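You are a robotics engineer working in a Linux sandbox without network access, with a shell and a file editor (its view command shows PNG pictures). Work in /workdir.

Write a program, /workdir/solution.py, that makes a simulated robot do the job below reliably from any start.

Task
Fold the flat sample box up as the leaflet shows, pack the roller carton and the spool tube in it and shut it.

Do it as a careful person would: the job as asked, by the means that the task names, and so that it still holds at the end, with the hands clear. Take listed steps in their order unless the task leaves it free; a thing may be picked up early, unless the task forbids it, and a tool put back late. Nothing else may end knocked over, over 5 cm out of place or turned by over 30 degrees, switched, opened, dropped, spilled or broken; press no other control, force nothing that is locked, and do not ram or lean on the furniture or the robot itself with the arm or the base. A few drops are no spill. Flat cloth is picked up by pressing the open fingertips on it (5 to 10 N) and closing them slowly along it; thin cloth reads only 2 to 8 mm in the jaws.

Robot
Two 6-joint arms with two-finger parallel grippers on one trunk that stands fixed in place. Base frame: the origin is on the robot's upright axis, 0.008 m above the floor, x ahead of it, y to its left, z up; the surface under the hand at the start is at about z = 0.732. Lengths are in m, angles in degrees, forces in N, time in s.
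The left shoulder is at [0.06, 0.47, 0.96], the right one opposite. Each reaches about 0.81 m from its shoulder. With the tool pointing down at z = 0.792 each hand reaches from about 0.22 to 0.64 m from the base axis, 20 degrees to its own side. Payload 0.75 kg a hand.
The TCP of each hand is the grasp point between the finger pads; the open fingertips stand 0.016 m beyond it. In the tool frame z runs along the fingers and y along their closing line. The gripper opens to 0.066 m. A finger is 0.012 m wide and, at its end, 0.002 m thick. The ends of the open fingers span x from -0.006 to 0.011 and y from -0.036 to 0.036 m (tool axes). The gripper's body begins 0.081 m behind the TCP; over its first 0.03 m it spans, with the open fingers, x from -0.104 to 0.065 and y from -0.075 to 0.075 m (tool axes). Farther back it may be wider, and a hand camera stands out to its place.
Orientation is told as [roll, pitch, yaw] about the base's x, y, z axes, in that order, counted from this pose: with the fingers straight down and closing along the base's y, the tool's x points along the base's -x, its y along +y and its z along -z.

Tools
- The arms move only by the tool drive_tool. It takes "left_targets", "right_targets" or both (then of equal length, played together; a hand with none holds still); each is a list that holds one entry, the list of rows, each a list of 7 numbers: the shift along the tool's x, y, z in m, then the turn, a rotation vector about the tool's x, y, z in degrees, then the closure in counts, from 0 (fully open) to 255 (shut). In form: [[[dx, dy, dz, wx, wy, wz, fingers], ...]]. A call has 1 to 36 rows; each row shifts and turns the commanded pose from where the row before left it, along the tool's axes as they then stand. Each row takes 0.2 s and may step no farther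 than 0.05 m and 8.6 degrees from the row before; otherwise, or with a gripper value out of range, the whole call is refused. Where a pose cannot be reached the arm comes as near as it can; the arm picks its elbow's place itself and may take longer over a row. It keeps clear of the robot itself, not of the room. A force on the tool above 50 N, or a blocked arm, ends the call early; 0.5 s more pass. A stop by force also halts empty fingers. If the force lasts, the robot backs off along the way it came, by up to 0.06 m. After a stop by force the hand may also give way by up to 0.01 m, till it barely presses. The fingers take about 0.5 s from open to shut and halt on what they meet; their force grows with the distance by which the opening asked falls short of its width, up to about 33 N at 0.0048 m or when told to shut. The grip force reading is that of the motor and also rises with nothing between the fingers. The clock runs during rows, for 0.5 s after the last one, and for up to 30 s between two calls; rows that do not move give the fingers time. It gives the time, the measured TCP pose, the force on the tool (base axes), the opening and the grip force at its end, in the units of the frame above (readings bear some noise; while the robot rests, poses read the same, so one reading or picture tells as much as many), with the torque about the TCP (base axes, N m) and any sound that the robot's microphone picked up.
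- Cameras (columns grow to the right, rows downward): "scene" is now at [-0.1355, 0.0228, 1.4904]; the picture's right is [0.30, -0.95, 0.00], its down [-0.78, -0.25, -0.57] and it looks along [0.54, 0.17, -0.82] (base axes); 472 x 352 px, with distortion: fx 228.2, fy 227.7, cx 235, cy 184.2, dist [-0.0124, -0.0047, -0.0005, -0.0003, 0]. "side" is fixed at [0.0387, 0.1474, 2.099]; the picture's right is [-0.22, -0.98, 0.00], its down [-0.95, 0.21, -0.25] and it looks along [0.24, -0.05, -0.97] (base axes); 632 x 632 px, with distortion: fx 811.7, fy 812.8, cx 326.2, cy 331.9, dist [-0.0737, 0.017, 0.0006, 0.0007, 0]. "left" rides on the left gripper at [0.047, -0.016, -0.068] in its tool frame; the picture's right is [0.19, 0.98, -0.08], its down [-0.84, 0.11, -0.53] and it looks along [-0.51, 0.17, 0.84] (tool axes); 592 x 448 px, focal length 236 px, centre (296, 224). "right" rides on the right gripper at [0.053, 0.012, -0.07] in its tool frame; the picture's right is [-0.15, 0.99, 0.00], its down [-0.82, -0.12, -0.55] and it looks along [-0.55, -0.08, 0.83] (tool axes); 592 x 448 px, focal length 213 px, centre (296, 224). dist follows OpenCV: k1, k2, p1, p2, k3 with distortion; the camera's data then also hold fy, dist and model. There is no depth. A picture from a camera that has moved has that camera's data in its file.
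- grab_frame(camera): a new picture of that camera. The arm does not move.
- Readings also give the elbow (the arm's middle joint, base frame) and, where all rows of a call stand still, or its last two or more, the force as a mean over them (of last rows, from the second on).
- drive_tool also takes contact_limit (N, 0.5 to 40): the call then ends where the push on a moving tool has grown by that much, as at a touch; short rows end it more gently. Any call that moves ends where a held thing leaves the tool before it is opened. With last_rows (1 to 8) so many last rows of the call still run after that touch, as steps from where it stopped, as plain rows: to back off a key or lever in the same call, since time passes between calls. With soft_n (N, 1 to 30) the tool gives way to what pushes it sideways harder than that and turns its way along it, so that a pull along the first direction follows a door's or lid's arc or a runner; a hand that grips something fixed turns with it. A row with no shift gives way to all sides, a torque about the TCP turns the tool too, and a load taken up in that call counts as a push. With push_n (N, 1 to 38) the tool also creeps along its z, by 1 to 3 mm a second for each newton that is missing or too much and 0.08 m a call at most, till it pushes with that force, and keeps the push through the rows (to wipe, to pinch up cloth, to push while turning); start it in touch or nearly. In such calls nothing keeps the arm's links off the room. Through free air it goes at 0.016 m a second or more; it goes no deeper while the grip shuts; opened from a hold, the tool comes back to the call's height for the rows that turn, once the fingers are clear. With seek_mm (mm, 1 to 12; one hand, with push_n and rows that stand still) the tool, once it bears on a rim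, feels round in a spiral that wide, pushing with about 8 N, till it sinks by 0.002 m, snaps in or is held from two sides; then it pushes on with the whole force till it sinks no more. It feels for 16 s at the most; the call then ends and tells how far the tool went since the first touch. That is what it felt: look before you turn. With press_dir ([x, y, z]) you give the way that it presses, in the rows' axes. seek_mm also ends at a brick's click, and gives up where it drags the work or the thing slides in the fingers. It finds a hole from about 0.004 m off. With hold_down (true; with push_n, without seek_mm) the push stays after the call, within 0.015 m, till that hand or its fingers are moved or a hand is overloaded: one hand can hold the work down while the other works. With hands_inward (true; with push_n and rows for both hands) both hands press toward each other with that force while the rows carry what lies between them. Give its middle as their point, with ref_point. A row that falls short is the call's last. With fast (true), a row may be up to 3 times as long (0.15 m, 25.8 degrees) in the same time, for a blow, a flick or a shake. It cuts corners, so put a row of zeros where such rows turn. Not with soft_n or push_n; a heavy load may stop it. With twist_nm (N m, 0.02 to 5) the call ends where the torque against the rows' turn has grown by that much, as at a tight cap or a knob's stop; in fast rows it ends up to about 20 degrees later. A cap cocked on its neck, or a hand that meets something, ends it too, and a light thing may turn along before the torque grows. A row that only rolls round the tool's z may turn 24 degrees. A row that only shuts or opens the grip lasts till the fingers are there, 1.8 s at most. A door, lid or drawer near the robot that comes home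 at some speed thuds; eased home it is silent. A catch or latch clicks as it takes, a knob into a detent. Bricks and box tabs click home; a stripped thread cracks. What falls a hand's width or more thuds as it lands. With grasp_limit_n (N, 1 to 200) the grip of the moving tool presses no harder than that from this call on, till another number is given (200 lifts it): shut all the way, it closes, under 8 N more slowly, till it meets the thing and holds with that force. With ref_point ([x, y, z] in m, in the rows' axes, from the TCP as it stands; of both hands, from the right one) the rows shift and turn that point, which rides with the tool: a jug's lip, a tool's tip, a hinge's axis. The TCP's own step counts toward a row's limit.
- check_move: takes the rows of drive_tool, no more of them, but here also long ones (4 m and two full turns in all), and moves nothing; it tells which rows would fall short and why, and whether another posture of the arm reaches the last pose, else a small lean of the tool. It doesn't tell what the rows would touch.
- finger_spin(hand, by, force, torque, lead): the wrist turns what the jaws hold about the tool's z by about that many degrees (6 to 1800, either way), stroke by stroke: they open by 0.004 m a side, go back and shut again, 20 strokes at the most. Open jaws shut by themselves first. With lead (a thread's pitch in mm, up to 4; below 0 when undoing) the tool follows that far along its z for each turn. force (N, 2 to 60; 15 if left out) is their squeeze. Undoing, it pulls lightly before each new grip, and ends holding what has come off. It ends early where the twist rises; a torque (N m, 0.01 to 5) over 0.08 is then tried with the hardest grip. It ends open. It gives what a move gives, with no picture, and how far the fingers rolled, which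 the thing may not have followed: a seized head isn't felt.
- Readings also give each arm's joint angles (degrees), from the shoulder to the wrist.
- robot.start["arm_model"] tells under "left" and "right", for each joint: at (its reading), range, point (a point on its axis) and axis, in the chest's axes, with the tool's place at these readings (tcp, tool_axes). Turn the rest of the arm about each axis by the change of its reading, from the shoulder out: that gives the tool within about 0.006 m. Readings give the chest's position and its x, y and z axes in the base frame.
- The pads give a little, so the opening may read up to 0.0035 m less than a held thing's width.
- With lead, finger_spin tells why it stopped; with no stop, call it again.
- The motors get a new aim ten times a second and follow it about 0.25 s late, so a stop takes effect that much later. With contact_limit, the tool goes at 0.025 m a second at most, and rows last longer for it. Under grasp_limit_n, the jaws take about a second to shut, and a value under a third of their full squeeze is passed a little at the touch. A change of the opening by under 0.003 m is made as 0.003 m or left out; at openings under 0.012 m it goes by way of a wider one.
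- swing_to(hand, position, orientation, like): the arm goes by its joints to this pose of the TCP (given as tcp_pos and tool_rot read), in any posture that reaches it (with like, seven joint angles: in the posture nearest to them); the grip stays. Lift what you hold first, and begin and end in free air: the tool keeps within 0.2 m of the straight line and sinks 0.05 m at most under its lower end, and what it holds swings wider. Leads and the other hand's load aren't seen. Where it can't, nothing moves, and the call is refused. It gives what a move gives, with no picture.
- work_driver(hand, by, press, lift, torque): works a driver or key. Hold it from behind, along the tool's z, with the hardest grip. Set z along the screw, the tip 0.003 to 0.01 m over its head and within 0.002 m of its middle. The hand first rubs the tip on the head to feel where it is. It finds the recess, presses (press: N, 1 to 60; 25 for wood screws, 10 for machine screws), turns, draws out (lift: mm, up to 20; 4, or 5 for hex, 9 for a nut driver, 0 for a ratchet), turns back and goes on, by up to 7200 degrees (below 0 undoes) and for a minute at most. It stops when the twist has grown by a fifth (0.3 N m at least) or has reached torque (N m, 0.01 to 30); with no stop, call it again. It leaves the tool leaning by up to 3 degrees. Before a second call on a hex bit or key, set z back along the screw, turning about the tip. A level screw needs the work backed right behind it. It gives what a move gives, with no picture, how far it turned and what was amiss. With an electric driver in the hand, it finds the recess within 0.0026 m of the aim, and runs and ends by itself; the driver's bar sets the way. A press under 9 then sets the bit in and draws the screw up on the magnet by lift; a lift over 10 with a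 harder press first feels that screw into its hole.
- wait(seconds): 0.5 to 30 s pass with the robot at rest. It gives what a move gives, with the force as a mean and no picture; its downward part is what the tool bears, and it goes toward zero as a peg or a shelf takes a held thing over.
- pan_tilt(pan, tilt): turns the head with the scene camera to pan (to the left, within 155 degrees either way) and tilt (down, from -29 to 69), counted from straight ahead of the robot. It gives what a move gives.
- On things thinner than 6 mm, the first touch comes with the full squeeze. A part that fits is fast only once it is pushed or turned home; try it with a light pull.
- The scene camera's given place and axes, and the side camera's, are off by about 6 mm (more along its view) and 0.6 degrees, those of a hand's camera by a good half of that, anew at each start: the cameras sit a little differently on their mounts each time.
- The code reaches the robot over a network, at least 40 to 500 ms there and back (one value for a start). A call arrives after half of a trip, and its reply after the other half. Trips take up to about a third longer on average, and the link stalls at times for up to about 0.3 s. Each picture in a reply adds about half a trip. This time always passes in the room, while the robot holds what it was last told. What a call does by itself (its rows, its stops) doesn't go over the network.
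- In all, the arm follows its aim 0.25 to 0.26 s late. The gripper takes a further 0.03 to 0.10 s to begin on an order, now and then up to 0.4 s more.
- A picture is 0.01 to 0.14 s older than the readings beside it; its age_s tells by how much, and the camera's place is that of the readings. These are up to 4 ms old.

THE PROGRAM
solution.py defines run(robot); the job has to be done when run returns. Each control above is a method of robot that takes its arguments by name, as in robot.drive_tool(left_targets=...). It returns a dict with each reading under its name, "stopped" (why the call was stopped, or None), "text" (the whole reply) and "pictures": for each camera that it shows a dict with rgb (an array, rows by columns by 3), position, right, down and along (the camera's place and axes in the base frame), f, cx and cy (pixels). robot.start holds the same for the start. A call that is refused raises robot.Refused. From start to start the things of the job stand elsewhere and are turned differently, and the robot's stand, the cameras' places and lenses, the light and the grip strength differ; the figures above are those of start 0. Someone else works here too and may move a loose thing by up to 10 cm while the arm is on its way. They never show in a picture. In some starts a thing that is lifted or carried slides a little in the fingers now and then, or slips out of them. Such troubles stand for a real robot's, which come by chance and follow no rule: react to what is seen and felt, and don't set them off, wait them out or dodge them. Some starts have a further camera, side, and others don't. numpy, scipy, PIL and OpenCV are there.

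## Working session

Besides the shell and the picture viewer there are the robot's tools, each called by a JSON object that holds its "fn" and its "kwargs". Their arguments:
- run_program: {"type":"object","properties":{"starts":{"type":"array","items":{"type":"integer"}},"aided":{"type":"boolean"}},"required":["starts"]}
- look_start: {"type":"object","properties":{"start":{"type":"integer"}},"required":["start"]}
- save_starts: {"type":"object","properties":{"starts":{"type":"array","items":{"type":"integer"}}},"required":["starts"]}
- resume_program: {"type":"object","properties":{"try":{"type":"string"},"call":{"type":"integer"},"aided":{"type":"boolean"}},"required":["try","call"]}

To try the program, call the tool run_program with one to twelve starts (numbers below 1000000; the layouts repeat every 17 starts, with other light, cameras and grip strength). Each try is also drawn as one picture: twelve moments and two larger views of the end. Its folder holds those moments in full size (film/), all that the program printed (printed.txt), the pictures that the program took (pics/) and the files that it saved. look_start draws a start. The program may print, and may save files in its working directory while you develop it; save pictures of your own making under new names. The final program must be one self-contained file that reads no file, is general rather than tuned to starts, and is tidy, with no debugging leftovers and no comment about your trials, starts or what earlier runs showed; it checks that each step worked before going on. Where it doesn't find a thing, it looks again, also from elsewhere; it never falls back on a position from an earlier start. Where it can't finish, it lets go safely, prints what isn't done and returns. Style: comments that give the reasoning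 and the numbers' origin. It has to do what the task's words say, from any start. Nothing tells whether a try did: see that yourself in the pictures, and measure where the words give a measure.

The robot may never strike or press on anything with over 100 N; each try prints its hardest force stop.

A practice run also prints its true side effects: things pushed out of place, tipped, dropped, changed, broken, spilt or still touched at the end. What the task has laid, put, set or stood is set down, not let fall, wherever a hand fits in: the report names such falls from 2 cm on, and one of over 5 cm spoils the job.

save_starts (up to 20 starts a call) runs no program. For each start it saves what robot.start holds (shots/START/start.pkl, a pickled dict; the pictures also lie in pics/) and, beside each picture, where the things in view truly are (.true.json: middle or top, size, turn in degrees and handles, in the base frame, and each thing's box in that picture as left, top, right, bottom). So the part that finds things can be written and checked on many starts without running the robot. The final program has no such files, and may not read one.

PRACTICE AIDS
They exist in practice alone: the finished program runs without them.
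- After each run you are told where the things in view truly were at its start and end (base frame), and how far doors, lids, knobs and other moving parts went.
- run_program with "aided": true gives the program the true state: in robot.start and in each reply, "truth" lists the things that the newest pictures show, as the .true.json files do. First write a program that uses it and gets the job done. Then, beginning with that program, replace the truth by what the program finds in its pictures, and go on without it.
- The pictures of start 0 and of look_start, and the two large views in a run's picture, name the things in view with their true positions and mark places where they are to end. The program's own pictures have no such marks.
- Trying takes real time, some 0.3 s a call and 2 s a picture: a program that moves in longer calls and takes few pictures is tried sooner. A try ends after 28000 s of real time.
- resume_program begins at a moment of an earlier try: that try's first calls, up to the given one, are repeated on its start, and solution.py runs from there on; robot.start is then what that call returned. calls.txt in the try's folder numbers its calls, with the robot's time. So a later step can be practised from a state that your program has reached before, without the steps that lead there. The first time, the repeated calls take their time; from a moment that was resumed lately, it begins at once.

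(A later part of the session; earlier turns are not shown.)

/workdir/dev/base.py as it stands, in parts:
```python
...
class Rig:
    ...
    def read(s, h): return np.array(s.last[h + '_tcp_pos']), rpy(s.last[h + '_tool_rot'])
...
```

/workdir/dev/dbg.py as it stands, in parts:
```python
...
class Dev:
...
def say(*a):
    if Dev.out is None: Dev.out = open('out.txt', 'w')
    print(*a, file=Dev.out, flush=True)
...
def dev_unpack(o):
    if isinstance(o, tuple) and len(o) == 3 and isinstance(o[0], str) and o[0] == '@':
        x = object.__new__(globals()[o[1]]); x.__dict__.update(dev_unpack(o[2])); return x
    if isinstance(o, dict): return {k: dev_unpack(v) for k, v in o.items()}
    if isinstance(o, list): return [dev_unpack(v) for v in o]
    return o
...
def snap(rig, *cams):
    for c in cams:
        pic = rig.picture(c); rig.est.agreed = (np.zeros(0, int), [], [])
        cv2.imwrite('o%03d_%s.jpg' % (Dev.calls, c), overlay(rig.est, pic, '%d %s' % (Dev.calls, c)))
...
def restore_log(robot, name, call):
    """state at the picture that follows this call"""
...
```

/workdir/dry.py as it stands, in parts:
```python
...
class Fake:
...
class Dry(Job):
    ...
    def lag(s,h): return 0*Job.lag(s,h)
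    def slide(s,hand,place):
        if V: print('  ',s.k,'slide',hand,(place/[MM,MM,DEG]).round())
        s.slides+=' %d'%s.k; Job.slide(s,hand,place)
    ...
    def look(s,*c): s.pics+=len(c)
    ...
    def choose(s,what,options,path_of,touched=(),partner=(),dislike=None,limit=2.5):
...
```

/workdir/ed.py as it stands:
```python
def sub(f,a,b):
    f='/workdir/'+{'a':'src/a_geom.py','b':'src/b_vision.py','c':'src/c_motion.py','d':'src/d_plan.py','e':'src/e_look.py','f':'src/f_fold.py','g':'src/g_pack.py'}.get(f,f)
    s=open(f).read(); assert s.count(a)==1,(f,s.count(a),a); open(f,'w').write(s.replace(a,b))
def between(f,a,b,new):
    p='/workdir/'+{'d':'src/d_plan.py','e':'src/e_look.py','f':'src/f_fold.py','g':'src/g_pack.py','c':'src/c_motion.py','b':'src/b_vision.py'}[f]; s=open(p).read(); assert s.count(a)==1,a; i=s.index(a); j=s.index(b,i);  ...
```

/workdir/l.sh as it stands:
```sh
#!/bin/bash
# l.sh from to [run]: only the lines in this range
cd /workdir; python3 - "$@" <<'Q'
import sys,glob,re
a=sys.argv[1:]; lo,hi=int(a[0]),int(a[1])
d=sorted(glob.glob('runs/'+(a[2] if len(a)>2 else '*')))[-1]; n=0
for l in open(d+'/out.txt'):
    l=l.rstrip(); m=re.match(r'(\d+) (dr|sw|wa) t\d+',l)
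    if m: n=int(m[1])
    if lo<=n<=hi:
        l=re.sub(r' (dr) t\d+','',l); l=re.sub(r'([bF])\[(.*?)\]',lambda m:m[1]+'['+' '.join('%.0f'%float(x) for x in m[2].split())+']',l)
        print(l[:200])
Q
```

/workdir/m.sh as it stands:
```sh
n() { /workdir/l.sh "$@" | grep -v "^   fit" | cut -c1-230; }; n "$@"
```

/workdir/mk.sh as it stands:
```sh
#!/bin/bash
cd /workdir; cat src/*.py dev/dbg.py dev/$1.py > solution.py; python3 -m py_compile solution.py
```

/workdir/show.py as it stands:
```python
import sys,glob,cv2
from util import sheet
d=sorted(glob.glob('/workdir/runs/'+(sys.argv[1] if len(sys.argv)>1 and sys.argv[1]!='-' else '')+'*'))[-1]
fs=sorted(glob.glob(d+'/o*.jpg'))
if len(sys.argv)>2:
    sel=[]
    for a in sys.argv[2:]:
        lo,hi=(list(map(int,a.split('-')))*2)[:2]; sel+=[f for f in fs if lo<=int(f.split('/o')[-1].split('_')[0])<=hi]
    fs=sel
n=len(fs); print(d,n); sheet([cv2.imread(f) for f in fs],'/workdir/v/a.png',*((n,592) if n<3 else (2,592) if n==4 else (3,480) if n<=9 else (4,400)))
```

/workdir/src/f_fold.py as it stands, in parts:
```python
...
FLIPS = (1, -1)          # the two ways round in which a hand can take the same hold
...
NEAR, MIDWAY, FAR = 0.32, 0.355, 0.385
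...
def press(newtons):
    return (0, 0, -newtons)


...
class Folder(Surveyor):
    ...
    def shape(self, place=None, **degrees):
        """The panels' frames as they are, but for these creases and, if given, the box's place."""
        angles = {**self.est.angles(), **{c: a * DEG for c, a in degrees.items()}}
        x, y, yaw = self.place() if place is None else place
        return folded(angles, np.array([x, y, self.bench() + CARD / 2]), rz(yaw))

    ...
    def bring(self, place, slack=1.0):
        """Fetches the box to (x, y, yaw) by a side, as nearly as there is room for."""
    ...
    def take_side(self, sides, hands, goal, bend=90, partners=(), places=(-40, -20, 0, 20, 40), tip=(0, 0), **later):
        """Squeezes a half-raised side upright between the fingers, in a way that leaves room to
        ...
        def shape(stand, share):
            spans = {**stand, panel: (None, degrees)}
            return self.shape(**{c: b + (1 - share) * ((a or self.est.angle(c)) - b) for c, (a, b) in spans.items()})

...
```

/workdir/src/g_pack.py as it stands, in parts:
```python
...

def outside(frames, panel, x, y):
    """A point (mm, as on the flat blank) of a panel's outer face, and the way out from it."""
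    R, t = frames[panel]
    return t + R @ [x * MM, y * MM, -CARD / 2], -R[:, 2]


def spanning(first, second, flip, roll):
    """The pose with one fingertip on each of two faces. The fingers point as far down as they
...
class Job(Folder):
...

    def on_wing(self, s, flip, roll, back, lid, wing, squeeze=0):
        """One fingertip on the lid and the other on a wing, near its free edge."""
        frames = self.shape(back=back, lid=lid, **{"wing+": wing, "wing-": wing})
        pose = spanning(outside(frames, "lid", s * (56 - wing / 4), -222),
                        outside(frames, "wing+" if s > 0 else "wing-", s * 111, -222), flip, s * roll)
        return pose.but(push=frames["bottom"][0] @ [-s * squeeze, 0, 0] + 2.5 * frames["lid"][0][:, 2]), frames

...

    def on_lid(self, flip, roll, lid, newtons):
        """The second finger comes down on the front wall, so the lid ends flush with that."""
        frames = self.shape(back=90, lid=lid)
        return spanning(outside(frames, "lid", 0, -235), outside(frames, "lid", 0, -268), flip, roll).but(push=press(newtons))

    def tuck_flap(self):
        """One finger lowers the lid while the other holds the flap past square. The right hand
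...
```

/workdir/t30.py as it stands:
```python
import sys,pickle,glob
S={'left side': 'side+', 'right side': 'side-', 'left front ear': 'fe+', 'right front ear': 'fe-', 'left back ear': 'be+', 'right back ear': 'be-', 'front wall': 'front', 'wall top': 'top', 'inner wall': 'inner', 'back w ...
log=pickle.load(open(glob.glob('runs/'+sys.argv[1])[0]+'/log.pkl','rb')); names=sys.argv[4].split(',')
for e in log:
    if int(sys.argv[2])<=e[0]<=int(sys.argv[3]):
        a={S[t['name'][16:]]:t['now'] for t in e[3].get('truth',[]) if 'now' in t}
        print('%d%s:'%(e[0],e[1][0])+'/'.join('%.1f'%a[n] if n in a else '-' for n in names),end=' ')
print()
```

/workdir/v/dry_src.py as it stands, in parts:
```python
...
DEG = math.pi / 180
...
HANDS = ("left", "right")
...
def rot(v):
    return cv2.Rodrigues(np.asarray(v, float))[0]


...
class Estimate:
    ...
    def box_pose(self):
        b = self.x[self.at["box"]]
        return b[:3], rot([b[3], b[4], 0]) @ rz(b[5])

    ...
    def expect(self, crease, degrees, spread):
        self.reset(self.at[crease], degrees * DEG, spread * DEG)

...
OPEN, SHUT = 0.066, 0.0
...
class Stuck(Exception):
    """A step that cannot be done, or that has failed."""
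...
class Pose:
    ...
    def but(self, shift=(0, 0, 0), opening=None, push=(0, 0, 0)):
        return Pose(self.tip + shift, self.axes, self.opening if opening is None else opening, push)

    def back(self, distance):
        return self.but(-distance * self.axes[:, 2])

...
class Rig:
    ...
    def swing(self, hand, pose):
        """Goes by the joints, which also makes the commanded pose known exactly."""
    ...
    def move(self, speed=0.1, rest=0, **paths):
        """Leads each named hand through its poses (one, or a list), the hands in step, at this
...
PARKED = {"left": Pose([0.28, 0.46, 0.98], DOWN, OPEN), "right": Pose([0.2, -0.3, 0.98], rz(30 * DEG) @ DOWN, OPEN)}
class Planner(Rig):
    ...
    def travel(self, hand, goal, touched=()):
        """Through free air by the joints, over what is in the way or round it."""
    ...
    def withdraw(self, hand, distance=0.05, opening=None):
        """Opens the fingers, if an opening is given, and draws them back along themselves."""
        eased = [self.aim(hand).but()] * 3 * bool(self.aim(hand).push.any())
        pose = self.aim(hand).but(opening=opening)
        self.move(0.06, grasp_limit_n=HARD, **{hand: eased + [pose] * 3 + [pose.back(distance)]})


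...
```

View /workdir/v/a.png

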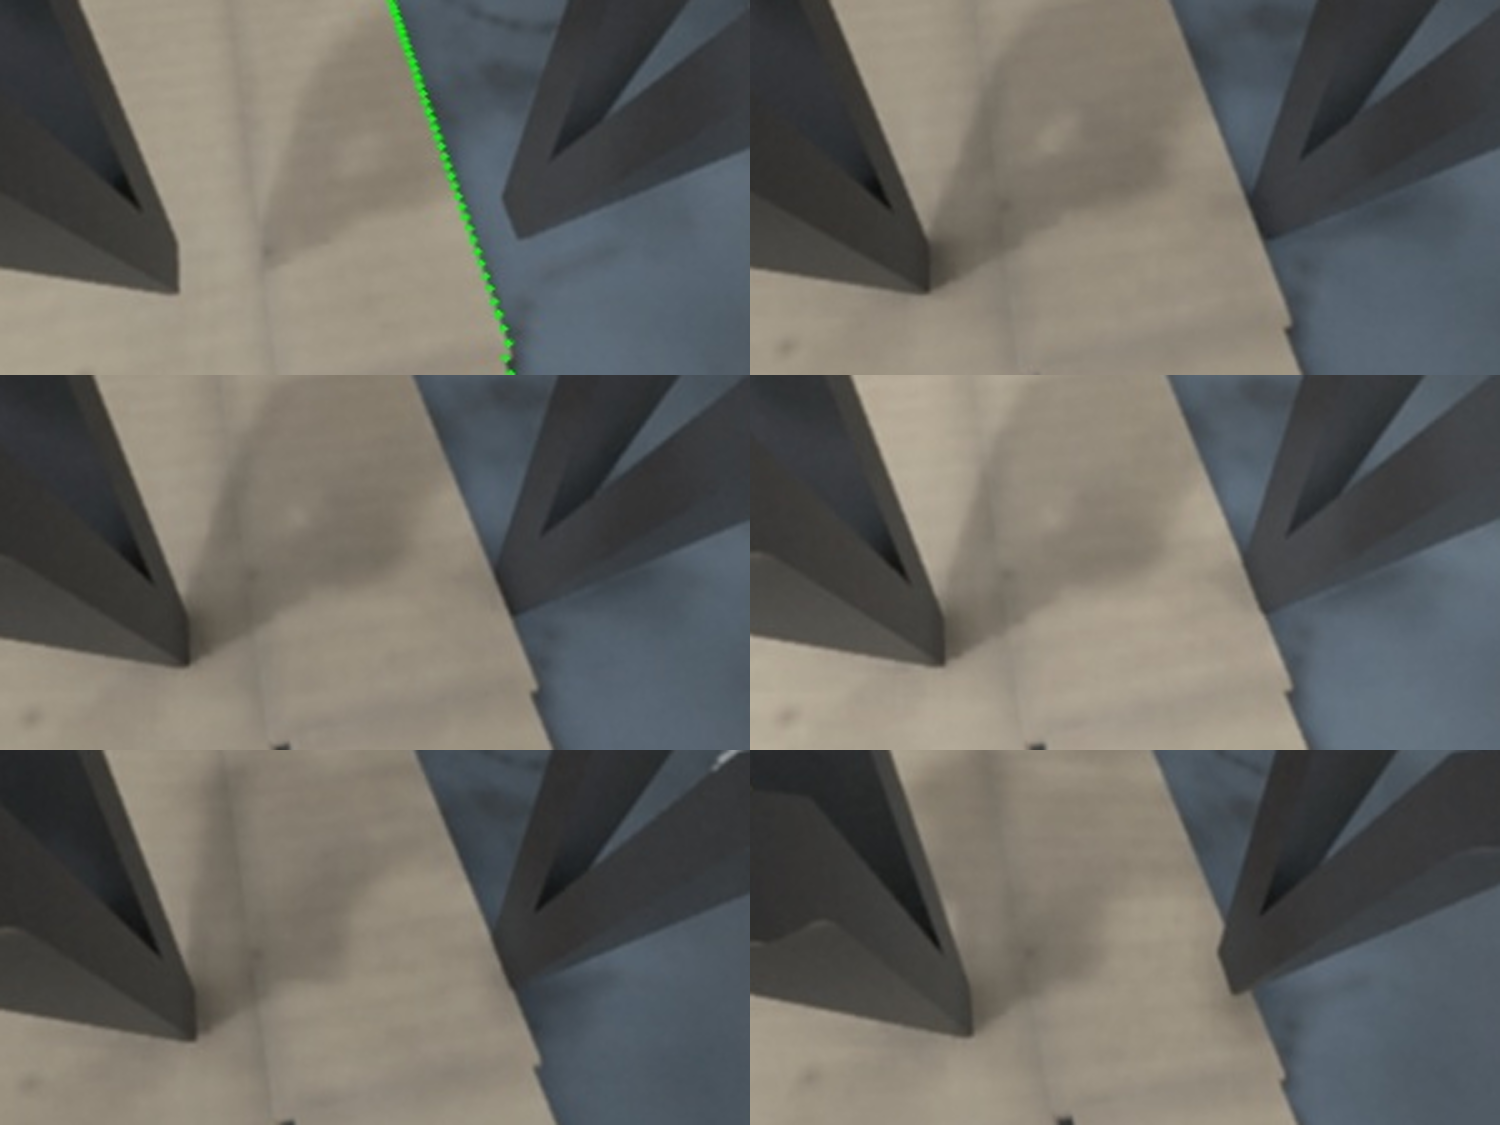

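```bash
cd /workdir && python3 show.py 051_start10 404-406 410-412 2>&1 | tail -3
```

```text
/workdir/runs/051_start10 6
```

View /workdir/v/a.png

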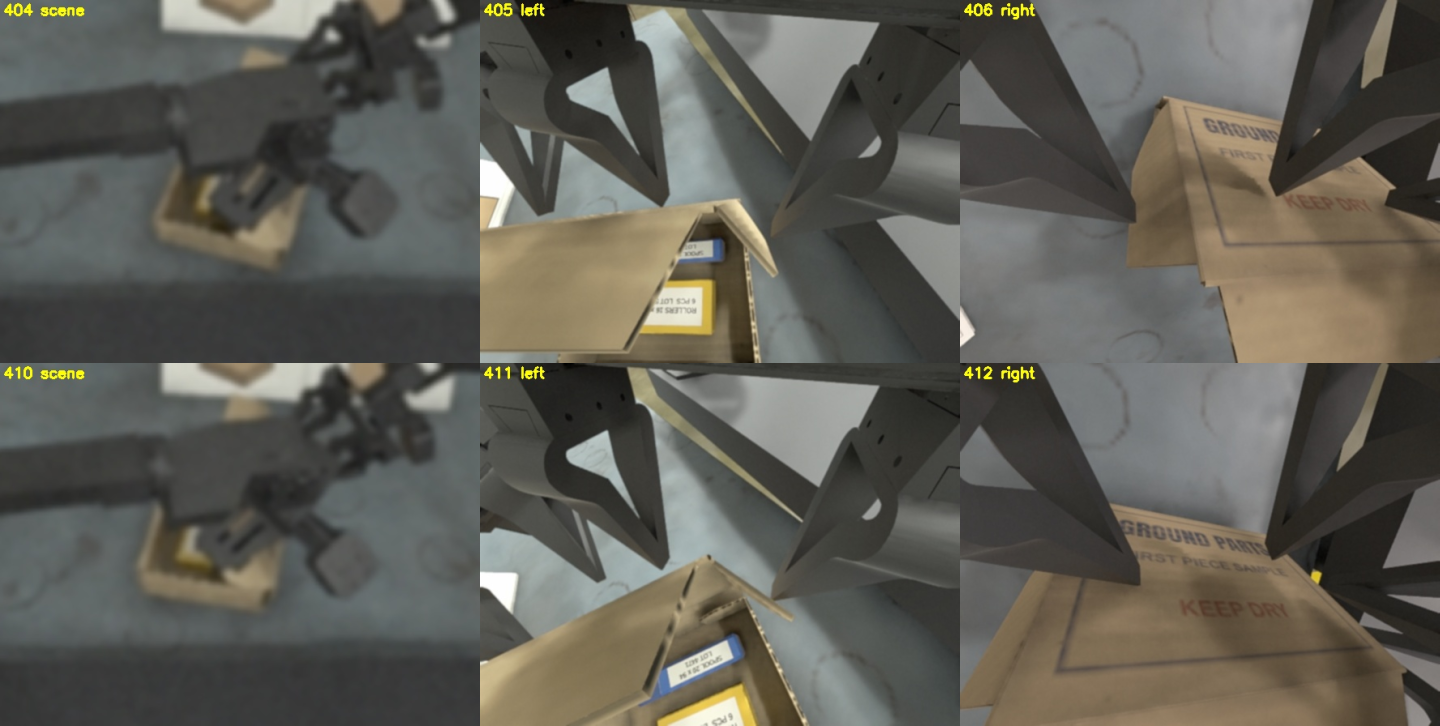

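```bash
cd /workdir && cat src/d_plan.py; cat dry.py | cut -c1-220; cat dryall.sh; cat ed.py
```

```text
# ---------------------------------------------------------------- keeping clear

def other(hand):
    return HANDS[hand == "left"]


def wires(corners, step=0.02):
    """Points along all edges of a convex body and across its faces."""
    pairs = {tuple(sorted(p)) for s in ConvexHull(corners).simplices for p in itertools.combinations(s, 2)}
    lines = [np.linspace(corners[a], corners[b], 2 + int(np.linalg.norm(corners[a] - corners[b]) / step))
             for a, b in pairs]
    return np.unique(np.vstack(lines).round(5), axis=0)


@functools.lru_cache(None)
def hand_shape(opening_mm):
    """The parts' planes, where each part's planes begin, and points on the hand above its tips."""
    parts = hand_parts(opening_mm * MM)
    planes = [solid(p) for p in parts]
    points = np.vstack([wires(p, 0.03) for p in parts])
    return np.vstack(planes), np.cumsum([0] + [len(p) for p in planes[:-1]]), points[points[:, 2] < -0.01]


def hand_points(pose):
    return pose.tip + hand_shape(4 * round(pose.opening / (4 * MM)))[2] @ pose.axes.T


def from_hand(pose, points):
    """How far these points are from each part of the hand; the first four are the fingers."""
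    planes, firsts, _ = hand_shape(4 * round(pose.opening / (4 * MM)))
    return np.maximum.reduceat(planes[:, :3] @ ((points - pose.tip) @ pose.axes).T + planes[:, 3:], firsts)


def from_solid(planes, points):
    return (points @ planes[:, :3].T + planes[:, 3]).max(1)


def card_samples():
    x, y = np.mgrid[-130:131:13, -295:176:13].reshape(2, -1) * MM
    panel = np.r_[panel_at(x, y), EDGE_PANEL[::3]]
    points = np.r_[np.c_[x, y, 0 * x], EDGE_POINT[::3]]
    return {name: points[panel == i] for i, name in enumerate(NAMES)}


CARD_POINTS = card_samples()
CARD_PANEL = np.repeat(range(len(NAMES)), [len(CARD_POINTS[name]) for name in NAMES])


def card_points(frames):
    return np.vstack([CARD_POINTS[name] @ frames[name][0].T + frames[name][1] for name in NAMES])


# Out of the other hand's way and of the head camera's view of the bench.
PARKED = {"left": Pose([0.28, 0.46, 0.98], DOWN, OPEN), "right": Pose([0.2, -0.3, 0.98], rz(30 * DEG) @ DOWN, OPEN)}


class Planner(Rig):
    """Chooses among ways of doing a step the one with the most room all round."""

    def __init__(self, robot):
        super().__init__(robot)
        self.obstacles, self.busy = {}, "left"

    def place(self):
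        """The box's x, y and yaw."""
        return self.est.x[self.est.at["place"]]

    def bench(self):
        return self.est.box_pose()[0][2] - CARD / 2

    def margins(self, hand, pose, frames, touched, partners):
        """The room left at a pose, in mm or degrees, the cheap checks first."""
        q = self.est.joints_for(hand, pose.tip, pose.axes, 1)
        wrist = pose.tip - (WRIST_TO_TCP + TIP) * pose.axes[:, 2]
        beyond = np.linalg.norm(wrist - SHOULDER[hand]) - UPPER_ARM - FOREARM
        yield "reach", 2 * (81 - q[1] / DEG) if beyond < 0 else -beyond / MM - 10
        # A nearly straight wrist would need fast rolls of the forearm.
        yield "wrist", min(172 - abs(q[3]) / DEG, 172 - abs(q[5]) / DEG, q[4] / DEG - 10, 124 - q[4] / DEG)
        points = hand_points(pose)
        forearm = np.linspace(wrist, forward(hand, q)[3][2], 7)
        yield "bench", 2 * (points[:, 2].min() - self.bench()) / MM
        # The robot halts of itself 20 mm short of its own body.
        yield "deck", 2 * (min(from_solid(DECK, points).min(), from_solid(DECK, forearm).min() - 0.04) / MM - 20)
        for name, planes in self.obstacles.items():
            if name not in touched:
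                yield name, min(from_solid(planes, points).min(), from_solid(planes, forearm).min() - 0.045) / MM
        for partner in partners:
            its_forearm = np.linspace(*forward(other(hand), inverse(other(hand), partner.tip, partner.axes))[3][2:4], 7)
            yield "other hand", min(from_hand(partner, points).min(), from_hand(pose, hand_points(partner)).min(),
                                    from_hand(partner, forearm).min() - 0.04,
                                    from_hand(pose, its_forearm).min() - 0.04) / MM - 15
        gaps = from_hand(pose, card_points(frames))
        gaps[:4, np.isin(CARD_PANEL, [i for i, name in enumerate(NAMES) if name in touched])] = np.inf
        yield "card", 2 * (gaps.min() - CARD / 2) / MM

    def risk(self, hand, path, touched=(), partners=(), limit=np.inf):
        """Of a path of (pose, frames): 1 where a margin is used up, 0.1 where 18 are left."""
        joints = np.array([inverse(hand, pose.tip, pose.axes) for pose, _ in path])
        if len(path) > 1 and abs(np.diff(joints, axis=0)).max() > 100 * DEG:
            return np.inf
        worst = {}
        for pose, frames in path[-1:] + path[:-1]:
            for name, margin in self.margins(hand, pose, frames, touched, partners):
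                worst[name] = max(worst.get(name, 0), math.exp(min(-margin / 8, 20)))
                if sum(worst.values()) > limit:
                    return np.inf
        return sum(worst.values())

    def safest(self, options, path_of, touched, partners, dislike, limit):
        """The option, a tuple that begins with the hand, whose path runs the least risk; and that risk."""
        best = None
        dislike = dislike or (lambda *option: 0)
        for option in sorted(options, key=lambda o: dislike(*o)):
            extra = dislike(*option)
            if extra >= limit:
                break
            cost = extra + self.risk(option[0], path_of(*option), touched, partners, limit - extra)
            if cost < limit:
                best, limit = option, cost
        return best, limit

    def choose(self, what, options, path_of, touched=(), partners=(), dislike=None, limit=2.5):
        best, _ = self.safest(options, path_of, touched, partners, dislike, limit)
        if best is None:
            raise Cramped("there is no room to " + what)
        return best

    def travel(self, hand, goal, touched=()):
        """Through free air by the joints, over what is in the way or round it."""
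        if np.linalg.norm(self.lag(hand)) > 0.015:
            self.arms[hand].aim, self.arms[hand].lost = Pose(*self.est.hand_pose(hand), self.aim(hand).opening), True
        if self.arms[hand].lost:
            self.swing(hand, self.aim(hand).but(0.02 * EZ))
        start, frames = self.aim(hand).but(), self.est.frames()
        goal = goal.but(opening=start.opening if goal.opening is None else goal.opening)

        def way(up, back, fineness):
            stops = [start] + [p.but(up * EZ + back * unit((SHOULDER[hand] - p.tip) * [0.3, 1, 0]))
                               for p in (start, goal) if up or back] + [goal]
            joints = [self.est.joints_for(hand, p.tip, p.axes) for p in stops]
            poses = []
            for a, b, qa, qb in zip(stops, stops[1:], joints, joints[1:]):
                speeds = np.array([jacobian(hand, q) @ (qb - qa) for q in np.linspace(qa, qb, 4)])
                count = 1 + int(fineness * max(np.linalg.norm(speeds[:, :3], axis=1).max() / 0.035,
                                               np.linalg.norm(speeds[:, 3:], axis=1).max() / (6.5 * DEG),
                                               abs(qb - qa).max() / (12 * DEG)))
                poses += [Pose(*self.est.hand_pose(hand, qa + k * (qb - qa)), a.toward(b, k).opening)
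                          for k in np.arange(1, count + 1) / count]
            return poses
        _, up, back = self.choose(
            "move the " + hand + " hand", itertools.product([hand], (0, 0.04, 0.09, 0.15), (0, 0.08, 0.16)),
            lambda _, up, back: [(p, frames) for p in way(up, back, 0.7)], touched, [self.aim(other(hand))],
            lambda _, up, back: 0.5 * (up + back), 6)
        self.drive({hand: way(up, back, 1) + [goal] * 2})

    def park(self, hand):
        if self.aim(hand).push.any():
            self.withdraw(hand, 0.07)
        if np.linalg.norm(self.aim(hand).tip - PARKED[hand].tip) > 0.01:
            self.travel(hand, PARKED[hand])

    def take_turn(self, hand):
        self.park(other(hand))
        self.busy = hand

    def withdraw(self, hand, distance=0.05, opening=None):
        """Opens the fingers, if an opening is given, and draws them back along themselves."""
        eased = [self.aim(hand).but()] * 3 * bool(self.aim(hand).push.any())
        pose = self.aim(hand).but(opening=opening)
        self.move(0.06, grasp_limit_n=HARD, **{hand: eased + [pose] * 3 + [pose.back(distance)]})
"""dry.py start... : kinematic dry run; things are found in the start's own scene picture, creases go as expected"""
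import sys,glob,pickle,time,traceback
src=''.join(open(f).read() for f in sorted(glob.glob('/workdir/src/*.py')))
open('/workdir/v/dry_src.py','w').write(src); exec(compile(src,'/workdir/v/dry_src.py','exec'))
from util import truth
V='-v' in sys.argv
class Fake:
    class Refused(Exception): pass
    def __init__(s,i):
        s.start=pickle.load(open('/workdir/shots/%d/start.pkl'%i,'rb')); s.r={k:v for k,v in s.start.items() if k not in('pictures','truth')}; s.r['stopped']=None; s.r['heard']='click'; s.n=0; s.t=0; s.width=CARD
    def reply(s): s.n+=1; s.t+=.8; return dict(s.r)
    def swing_to(s,hand,position,orientation,like): s.r[hand+'_tcp_pos']=position; s.r[hand+'_tool_rot']=orientation; return s.reply()
    def wait(s,seconds): s.t+=seconds; return s.reply()
    def pan_tilt(s,**k): return s.reply()
    def drive_tool(s,**k):
        assert len({len(k[h+'_targets'][0]) for h in HANDS if h+'_targets' in k})==1
        for h in HANDS:
            if h+'_targets' not in k: continue
            p=np.array(s.r[h+'_tcp_pos']); R=Rotation.from_euler('xyz',s.r[h+'_tool_rot'],degrees=True).as_matrix()@DOWN
            for row in k[h+'_targets'][0]:
                if np.linalg.norm(row[:3])>.05 or np.linalg.norm(row[3:6])>8.6: raise s.Refused('row %.3f %.1f'%(np.linalg.norm(row[:3]),np.linalg.norm(row[3:6])))
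                p=p+R@row[:3]; R=R@rot(np.array(row[3:6])*DEG)
            s.t+=.2*len(k[h+'_targets'][0])
            s.r[h+'_tcp_pos']=p.tolist(); s.r[h+'_tool_rot']=Rotation.from_matrix(R@DOWN).as_euler('xyz',degrees=True).tolist()
            s.r[h+'_gripper_width']=max(OPEN*(1-row[6]/255),.05 if getattr(s,'lev',0) and row[6]<250 else s.width)
        return s.reply()
class Dry(Job):
    pics=0
    def choose_station(s):
        import os
        Job.choose_station(s)
        if 'ST' in os.environ: s.aside=eval(os.environ['ST'])
    def lag(s,h): return 0*Job.lag(s,h)
    def slide(s,hand,place):
        if V: print('  ',s.k,'slide',hand,(place/[MM,MM,DEG]).round())
        s.slides+=' %d'%s.k; Job.slide(s,hand,place)
    slides=''
    def view(s,c): s.pics+=1
    def look(s,*c): s.pics+=len(c)
    def try_fit(s,v,least=0): return 1
    def make_out(s,v): return True
    def match_silhouettes(s,*a): pass
    def find_item(s,n,v): return True
    def calibrate(s,hand,ways):
        s.take_turn(hand)
        for way in ways:
            middle,axes=s.est.box_pose(); s.go_and_view(hand,middle+axes[:,1]*(.04 if hand=='left' else -.07),*way); s.pics+=1
    def lever(s,*a):
        s.robot.lev=True
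        try: return Job.lever(s,*a)
        finally: s.robot.lev=False
    def carry(s,name,*a):
        s.robot.width=ITEMS[name][1]
        try: Job.carry(s,name,*a)
        finally: s.robot.width=CARD
    def survey(s):
        pic=Picture('scene',s.robot.start['pictures']['scene']); s.est.attach(pic); view=View(pic,s.est)
        assert s.find_box(view,range(-180,180,6)) and Job.try_fit(s,[view])
        view=View(pic,s.est)
        foot,_=view.find_outline(view.pic.light/0.4,functools.partial(rim,LEAFLET,10),s.bench(),range(-90,91,6))
        s.obstacles['leaflet']=solid(placed(np.r_[LEAFLET,LEAFLET[:2]+[.19,0,0]],foot,s.bench()))
        s.bench_edges=bench_outline(view,placed(EDGE_POINT,s.place(),0),placed(card_outline(s.est,view.pic,.025)[1],s.place(),s.bench()),s.bench())
        for n in ITEMS: t=s.T[n]; s.put_item(n,np.array([*t['centre'][:2],t['yaw']*DEG]))
        for h in HANDS: s.swing(h,PARKED[h])
        s.calibrate('left',[(0.32,15,0),(0.24,30,-60),(0.22,15,30)])
    def choose(s,what,options,path_of,touched=(),partner=(),dislike=None,limit=2.5):
        t0=time.process_time(); options=list(options)
        try: o=Job.choose(s,what,options,path_of,touched,partner,dislike,limit); bad=''
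        except Stuck: o=Job.choose(s,what,options,path_of,touched,partner,dislike,1e12); bad='NO ROOM'
        m={}
        for p,f in path_of(*o):
            for n,v in s.margins(o[0],p,f,touched,partner): m[n]=min(m.get(n,99),v)
        if bad or min(m.values())<(0 if not V else 5) or V and not what.startswith(('move the','look from')):
            print('  ',s.k,bad,what,*(x if isinstance(x,(str,tuple,dict,type(None))) else '%g'%round(float(x),3) for x in o),'|',*('%s=%.0f'%nv for nv in m.items() if nv[1]<(15 if V else 5)),'%.0fs'%(time.process_time()-
        return o
for i in [int(a) for a in sys.argv[1:] if a.isdigit()]:
    t0=time.process_time(); job=Dry(Fake(i)); job.T=truth(i); print('START',i)
    for job.k,(name,step) in enumerate(job.steps()):
        try: step()
        except (Stuck,Fake.Refused) as e: print('  ',job.k,'STUCK',e,'>'.join(f.name for f in traceback.extract_tb(sys.exc_info()[2])[1:])); job.let_go()
        except Exception: print(traceback.format_exc()[-800:]); break
    job.let_go(); print('   calls',job.robot.n,'pics',job.pics,'t %.0f cpu %.0f'%(job.robot.t,time.process_time()-t0),'station',round(job.aside,3),job.slides,flush=True)
#!/bin/bash
cd /workdir; (timeout 570 python3 dry.py 0 1 2 3 4 5 6 7 > v/d1.txt 2>&1 & timeout 570 python3 dry.py 8 9 10 11 12 13 14 15 16 > v/d2.txt 2>&1; wait); cat v/d1.txt v/d2.txt | cut -c1-130 | awk '/START/{s=$2; next} /calls/{next} {print s ":" $0}'
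def sub(f,a,b):
    f='/workdir/'+{'a':'src/a_geom.py','b':'src/b_vision.py','c':'src/c_motion.py','d':'src/d_plan.py','e':'src/e_look.py','f':'src/f_fold.py','g':'src/g_pack.py'}.get(f,f)
    s=open(f).read(); assert s.count(a)==1,(f,s.count(a),a); open(f,'w').write(s.replace(a,b))
def between(f,a,b,new):
    p='/workdir/'+{'d':'src/d_plan.py','e':'src/e_look.py','f':'src/f_fold.py','g':'src/g_pack.py','c':'src/c_motion.py','b':'src/b_vision.py'}[f]; s=open(p).read(); assert s.count(a)==1,a; i=s.index(a); j=s.index(b,i); open(p,'w').write(s[:i]+new+s[j:])
```

```bash
cd /workdir && cp -r src src_050 && python3 - <<'EOF'
from ed import *
between('g','    def on_wing(','    def on_lid(','''    def on_wing(self, s, flip, roll, back, lid, x, slant, squeeze=0):
        """One fingertip on the lid, x mm from its middle. The open jaws slant round the lid's
        edge, so that the other finger's pad hooks the wing's free edge. A push on the wing's
        face would shove the loose box away."""
        frames = self.shape(back=back, lid=lid)
        point, out = outside(frames, "lid", s * x, -222)
        across = s * frames["lid"][0][:, 0]
        turn = rot(slant * DEG * np.cross(out, across))
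        pose = spanning((point, turn @ out), (point + OPEN * turn @ across, turn @ out), flip, s * roll)
        return pose.but(push=-squeeze * across - 2.5 * out), frames

    def tuck_wings(self):
        """The wings pass inside the sides only while both are pushed past square, and that has
        to be done while the lid is still steep. The hands' pushes cancel, so the box stays put."""
        goal = np.array(GOAL)
        self.bring(goal, 6)
        _, hold, goal = self.take_side(["side-"], ["left"], goal, places=(20,), back=86, lid=34)
        self.slide("left", goal)
        self.move(0.05, left=hold(90).but(push=press(15)))
        # Back wall, lid, x, slant and push. The pad bends the wing to 58, 70, 85 and 100 degrees;
        # the slant grows meanwhile, so that friction draws the edge on and does not jam it.
        squeeze = [(85, 33, 58, 38), (85, 33, 48, 38), (85, 33, 43, 44, 1), (85, 33, 34, 47, 3), (85, 33, 23, 48, 5),
                   (89, 46, 23, 48, 5), (90, 58, 23, 48, 5)]

        def rise(flip, last_roll):
            stages = np.linspace((self.est.angle("back"), self.est.angle("lid"), 52, 20), squeeze[0], 5)
            return [self.on_wing(1, flip, np.interp(s[0] + s[1], (45, 85, 118), (72, 58, last_roll)), *s) for s in stages]
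        touched = ("lid", "wing+", "wing-")
        _, *far = self.choose("raise the lid", itertools.product(["right"], FLIPS, (45, 55, 35, 25)),
                              lambda _, *way: rise(*way) + [self.on_wing(1, *way, *s) for s in squeeze[4::2]], touched,
                              dislike=lambda _, flip, roll: abs(roll - 45) / 200)
        self.travel("right", rise(*far)[0][0].back(0.025), touched)
        self.look(*HANDS)
        path = [pose for pose, _ in rise(*far)]
        for crease, angle in (("back", 82), ("lid", 37), ("back ear+", 88), ("back ear-", 88)):
            self.est.expect(crease, angle, 6)
        self.move(0.05, rest=10, right=path)
        self.withdraw("left", 0.07, 0.024)
        _, *near = self.choose("reach the near wing", itertools.product(["left"], FLIPS, (5, -5, 15, 25, 35)),
                               lambda _, *way: [self.on_wing(-1, *way, *s) for s in squeeze[::2]],
                               touched, [self.on_wing(1, *far, *s)[0] for s in squeeze[4::2]])
        self.travel("left", self.on_wing(-1, *near, *squeeze[0])[0].back(0.04), touched)
        self.look(*HANDS)

        def together(*stages):
            self.move(0.03, rest=1, right=[self.on_wing(1, *far, *s)[0] for s in stages],
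                      left=[self.on_wing(-1, *near, *s)[0] for s in stages])
        for s in squeeze: together(s)
        # Wings that sit on the sides hold the hands up, or else spread and slip out from under them.
        left, right = (self.lag(hand) @ self.est.box_pose()[1] for hand in HANDS)
        if min(left[2], right[2]) > 0.007 or left[0] - right[0] > 0.016:
            for crease, angle in (("back", 48), ("lid", 30), ("wing+", 40), ("wing-", 40)):
                self.est.expect(crease, angle, 10)
            raise Stuck("a wing sits on a side")
        together((90, 62, 30, 40, 3), (90, 62, 44, 26))
        for crease, angle in (("back", 88), ("lid", 64), ("wing+", 87), ("wing-", 87), ("back ear+", 90), ("back ear-", 90)):
            self.est.expect(crease, angle, 3)
        self.withdraw("left")

''')
sub('g','def outside(frames','GOAL = [MIDWAY, 0, -18 * DEG]\ndef outside(frames')
EOF
cat > t34.py <<'EOF'
"""t34.py ckfile : dry-run the shut step from a checkpoint for several goals"""
import sys
ck=sys.argv[1]; goals=eval(sys.argv[2]); sys.argv=['dry.py','-v']
exec(open('dry.py').read())
exec(open('dev/dbg.py').read().split('CLASSES =')[1].split('def checkpoint')[0].join(['CLASSES =','']))
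for g in goals:
    c=pickle.load(open('ck/%s.pkl'%ck,'rb')); job=dev_unpack(c[3]); job.__class__=Dry; job.k=12
    job.robot=Fake(int(ck.split('_')[1][5:])%17)
    for h in HANDS: job.swing(h,PARKED[h])
    GOAL=[g[0],g[1],g[2]*DEG]; print(g)
    try: job.tuck_wings(); job.tuck_flap()
    except Stuck as e: print(e)
EOF
python3 t34.py 050_start10_375 "[(.355,0,-18),(.355,0,-35),(.355,-.02,-50),(.37,-.02,-65)]"
```

```text
(0.355, 0, -18)
   12  take a side left 1 side- 1 0 0 | 0s
   12 slide left [355.   0. -18.]
   12  take a side left 1 side- -1 20 -45 | card=13 0s
   12 slide left [355.   0. -18.]
   12  raise the lid right 1 55 | card=14 0s
   12  reach the near wing left -1 15 | deck=8 card=11 0s
   12  tuck the flap in left -1 -15 | wrist=13 0s
   12  back the box right 1 50 | 0s
(0.355, 0, -35)
   12  take a side left 1 side- 1 0 0 | 0s
   12 slide left [355.   0. -35.]
   12  take a side left 1 side- -1 20 -30 | card=12 0s
   12 slide left [355.   0. -35.]
   12  raise the lid right 1 45 | 0s
   12  reach the near wing left -1 15 | wrist=1 card=15 0s
   12  tuck the flap in left 1 -15 | 0s
   12 NO ROOM back the box right 1 40 | wrist=2 deck=-8 0s
   12 NO ROOM move the right hand right 0.09 0 | wrist=-2 deck=-14 other hand=-4 1s
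(0.355, -0.02, -50)
   12  take a side left 1 side- 1 0 0 | 0s
   12 slide left [355. -20. -50.]
   12  take a side left 1 side- -1 20 -30 | card=12 0s
   12 slide left [355. -20. -50.]
   12 NO ROOM raise the lid right 1 45 | wrist=-4 deck=-38 0s
   12 NO ROOM move the right hand right 0.04 0.08 | wrist=-4 deck=-66 0s
   12  reach the near wing left 1 -5 | wrist=14 card=3 0s
   12  tuck the flap in left 1 -15 | 0s
   12 NO ROOM back the box right -1 40 | wrist=9 deck=-24 other hand=-6 0s
   12 NO ROOM move the right hand right 0.04 0 | wrist=9 deck=-20 other hand=6 0s
(0.37, -0.02, -65)
   12  take a side left 1 side- 1 0 0 | 0s
   12 slide left [370. -20. -65.]
   12  take a side left 1 side- -1 20 -30 | card=12 0s
   12 slide left [370. -20. -65.]
there is no room to raise the lid
```

```bash
cd /workdir && cat > dev/e21.py <<'EOF'
def run(robot):
    n = os.path.basename(os.getcwd()).split('_')[1]
    name, call = {'start10': ('050_start10', 400), 'start26': ('050_start26', 446)}[n]
    self = restore_log(robot, name, call)
    try:
        self.look(*HANDS)
        far, near = (1, 55), (-1, 15)
        for s in [(85, 33, 58, 38), (85, 33, 48, 38), (85, 33, 43, 44, 1), (85, 33, 34, 47, 3), (85, 33, 23, 48, 5), (89, 46, 23, 48, 5), (90, 58, 23, 48, 5), (90, 62, 30, 40, 3), (90, 62, 44, 26)]:
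            self.move(0.03, right=self.on_wing(1, *far, *s)[0], left=self.on_wing(-1, *near, *s)[0])
            if s[2] in (48, 34) or s[1] == 46: snap(self, 'left', 'right')
    except Exception: say('EXC', traceback.format_exc()[-600:])
    finally: pickle.dump(Dev.log, open('log.pkl', 'wb'))
EOF
cat > w.sh <<'EOF'
for r in $(ls runs | tail -$1); do echo $r; ./m.sh 0 999 $r | sed 's/ be+=.*//; s/ back=.*//; s/ lid=.*//; s/ wing.*//'; python3 t30.py $r 0 999 back,lid,wing+,wing- | tr ' ' '\n' | grep -v g: | tr '\n' ' '; echo; done
EOF
chmod +x w.sh; ./mk.sh e21
```

```text
(no output)
```

{"fn": "resume_program", "kwargs": {"try": "050_start10", "call": 400, "aided": true}}

```text
start 10: the program ran to its end; ended at 1117 s after 17 calls; force stops 0; side effects: sample box lid is still touched; sample box left dust is still touched; picture: runs/053_start10/film.png
truly, at the start (base frame, m): flat sample box middle [0.424, -0.06, 0.74], turned 171.0 degrees; roller carton middle [0.443, 0.253, 0.748], turned 38.0 degrees; flat sample box inside top [0.424, -0.062, 0.741], turned 171.0 degrees; spool tube middle [0.319, 0.177, 0.749], turned 81.0 degrees; flat sample box right side middle [0.314, -0.043, 0.74], turned to 0.0 degrees (shut 90.0, open 0.0); flat sample box right back ear middle [0.3, -0.14, 0.74], turned to 0.0 degrees (shut 90.0, open 0.0); flat sample box right front ear middle [0.33, 0.056, 0.74], turned to -0.0 degrees (shut 90.0, open 0.0); flat sample box back wall middle [0.409, -0.157, 0.74], turned to -0.0 degrees (shut 90.0, open 0.0); flat sample box right lid wing middle [0.295, -0.237, 0.74], turned to 0.0 degrees (shut 90.0, open 0.0); flat sample box front wall middle [0.439, 0.037, 0.74], turned to -0.0 degrees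 (shut 90.0, open 0.0); flat sample box wall top middle [0.443, 0.064, 0.74], turned to -0.0 degrees (shut 90.0, open 0.0); flat sample box lid middle [0.395, -0.249, 0.74], turned to 0.0 degrees (shut 90.0, open 0.0); flat sample box inner wall middle [0.447, 0.091, 0.74], turned to 0.0 degrees (shut 90.0, open 0.0); flat sample box left side middle [0.533, -0.077, 0.74], turned to 0.0 degrees (shut 90.0, open 0.0); flat sample box left back ear middle [0.518, -0.173, 0.74], turned to 0.0 degrees (shut 90.0, open 0.0); flat sample box left front ear middle [0.548, 0.022, 0.74], turned to -0.0 degrees (shut 90.0, open 0.0)
truly, at the end (base frame, m): flat sample box middle [0.406, 0.001, 0.74], turned 142.0 degrees; roller carton middle [0.416, 0.015, 0.751], turned -39.0 degrees; flat sample box inside top [0.405, 0.0, 0.741], turned 142.0 degrees; spool tube middle [0.384, -0.027, 0.752], turned -38.0 degrees; flat sample box left lid wing middle [0.456, -0.049, 0.821], turned to 129.1 degrees (shut 90.0, open 0.0); flat sample box lid middle [0.394, -0.014, 0.831], turned to 51.3 degrees (shut 90.0, open 0.0); flat sample box right lid wing middle [0.337, 0.048, 0.818], turned to 86.8 degrees (shut 90.0, open 0.0); flat sample box lid flap middle [0.439, 0.044, 0.872], turned to 40.7 degrees (shut 90.0, open 0.0); flat sample box left side middle [0.474, -0.052, 0.764], turned to 89.2 degrees (shut 90.0, open 0.0); flat sample box right side middle [0.337, 0.055, 0.764], turned to 89.2 degrees (shut 90.0, open 0.0); flat sample box right back ear middle [0.315, -0.018, 0.764], turned to 90.0 degrees (shut 90.0, open 0.0); flat sample box wall top middle [0.449, 0.057, 0.788], turned to 90.6 degrees (shut 90.0, open 0.0); flat sample box left back ear middle [0.409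, -0.091, 0.764], turned to 90.0 degrees (shut 90.0, open 0.0); flat sample box left front ear middle [0.495, 0.022, 0.764], turned to 89.6 degrees (shut 90.0, open 0.0); flat sample box inner wall middle [0.447, 0.054, 0.764], turned to 88.6 degrees (shut 90.0, open 0.0); flat sample box back wall middle [0.36, -0.057, 0.764], turned to 90.5 degrees (shut 90.0, open 0.0)
truly, parts that move: flat sample box right side turns from 90 (shut) to 0 (open) degrees: 0 at the start, 0 to 89.4 on the way, 89.2 at the end; flat sample box right back ear turns from 90 (shut) to 0 (open) degrees: 0 at the start, 0 to 90 on the way, 90 at the end; flat sample box right front ear turns from 90 (shut) to 0 (open) degrees: -0 at the start, -0 to 89.6 on the way, 89.6 at the end; flat sample box back wall turns from 90 (shut) to 0 (open) degrees: -0 at the start, -0 to 90.5 on the way, 90.5 at the end; flat sample box right lid wing turns from 90 (shut) to 0 (open) degrees: 0 at the start, 0 to 88.3 on the way, 86.8 at the end; flat sample box front wall turns from 90 (shut) to 0 (open) degrees: -0 at the start, -0 to 89.4 on the way, 89.4 at the end; flat sample box wall top turns from 90 (shut) to 0 (open) degrees: -0 at the start, -0 to 90.6 on the way, 90.6 at the end; flat sample box lid turns from 90 (shut) to 0 (open) degrees: 0 at the start, 0 to 58.1 on the way, 51.3 at the end
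```

```bash
cd /workdir; ./w.sh 1
```

```text
053_start10
403 L b[-90 -18 128] e[-1.9 2.4 0.0] F[3 -4 -0] w64.0 R b[81 -17 124] e[-3.8 0.6 -0.4] F[-3 -3 1] w65.8 box [362 -5 740] -16 t0
404 L b[-81 -17 128] e[-2.5 3.2 -0.4] F[-3 3 2] w64.0 R b[74 -19 123] e[-1.1 -1.5 -2.3] F[5 5 -2] w65.9 box [363 0 740] -19 t0
407 L b[-76 -17 124] e[-4.9 1.1 -2.6] F[0 -4 -1] w64.2 R b[69 -17 124] e[0.8 -1.7 0.8] F[-2 -4 1] w65.9 box [366 4 740] -19 t0
408 L b[-68 -16 123] e[-6.7 0.2 -2.6] F[-1 -4 -2] w64.6 R b[63 -18 124] e[5.1 -3.4 0.6] F[0 -5 3] w65.9 
411 L b[-54 -16 124] e[-4.0 -0.2 -1.8] F[-6 3 -1] w64.6 R b[48 -16 124] e[0.8 -2.0 1.2] F[6 5 -2] w65.9 box [374 3 740] -18 t0 fe+=90
412 L b[-50 10 103] e[-0.5 3.1 -0.2] F[1 -5 -1] w64.5 R b[38 10 99] e[-7.5 0.4 -0.8] F[-2 -3 1] w65.9 box [376 0 740] -18 t0
415 L b[-47 23 83] e[0.7 4.7 0.4] F[-2 -0 2] w64.3 R b[37 20 79] e[-8.5 0.0 -1.4] F[3 0 2] w65.9 box [376 -4 740] -19 t0 fe-=90
416 L b[-53 27 79] e[3.9 8.0 0.6] F[-1 3 1] w64.0 R b[42 21 75] e[-13.9 0.9 -1.1] F[3 4 -1] w65.9 box [379 -1 740] -25 t0
417 L b[-75 20 82] e[-0.5 4.4 -2.2] F[-2 3 -0] w63.8 R b[67 18 86] e[-6.5 1.3 3.6] F[2 4 0] w65.9 box [406 1 740] -38 t0
403d:85.4/32.9/58.2/58.2 404d:83.2/32.2/60.4/58.2 407d:80.8/32.5/69.9/62.0 408d:79.6/33.4/81.6/72.7 411d:79.7/32.4/111.6/84.2 412d:86.6/44.7/120.0/86.4 415d:-/55.2/120.6/88.3 416d:-/58.1/124.0/87.0 417d:90.5/51.3/129.1/86.8  
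```

```bash
cd /workdir && python3 show.py 053_start10 405-414 2>&1 | tail -3
```

```text
/workdir/runs/053_start10 6
```

View /workdir/v/a.png

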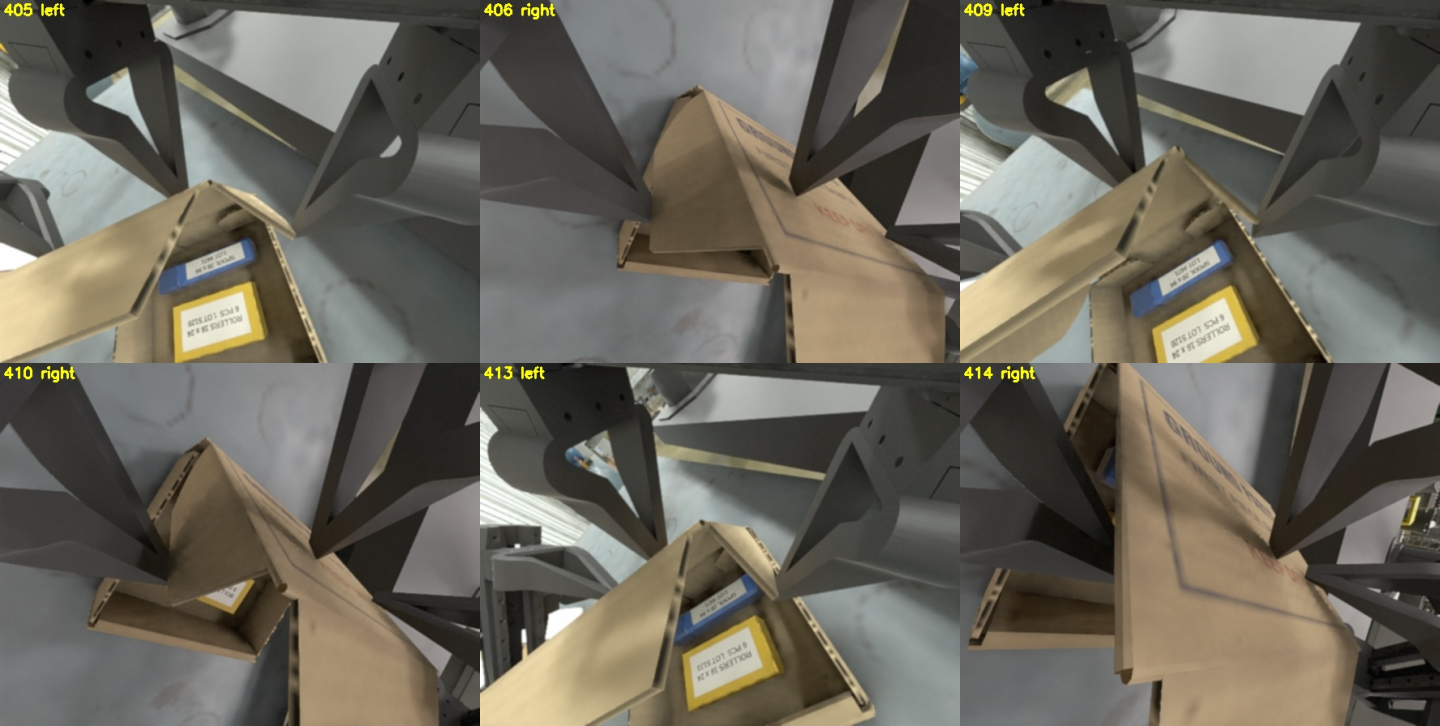

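```bash
cd /workdir && python3 - <<'EOF'
from ed import *
sub('dev/e21.py',"[(85, 33, 58, 38), (85, 33, 48, 38), (85, 33, 43, 44, 1), (85, 33, 34, 47, 3), (85, 33, 23, 48, 5), (89, 46, 23, 48, 5), (90, 58, 23, 48, 5), (90, 62, 30, 40, 3), (90, 62, 44, 26)]",
"[(85, 33, 58, 36), (85, 33, 48, 36), (85, 33, 43, 38, 1), (85, 33, 35, 37, 3), (85, 33, 27, 33, 4), (85, 33, 21, 30, 5), (89, 46, 21, 30, 5), (90, 58, 21, 30, 5), (90, 62, 24, 28, 3), (90, 62, 40, 24)]")
sub('dev/e21.py',"if s[2] in (48, 34) or s[1] == 46: snap(self, 'left', 'right')","if s[2] in (35, 27, 40): snap(self, 'left', 'right')")
EOF
./mk.sh e21
```

```text
(no output)
```

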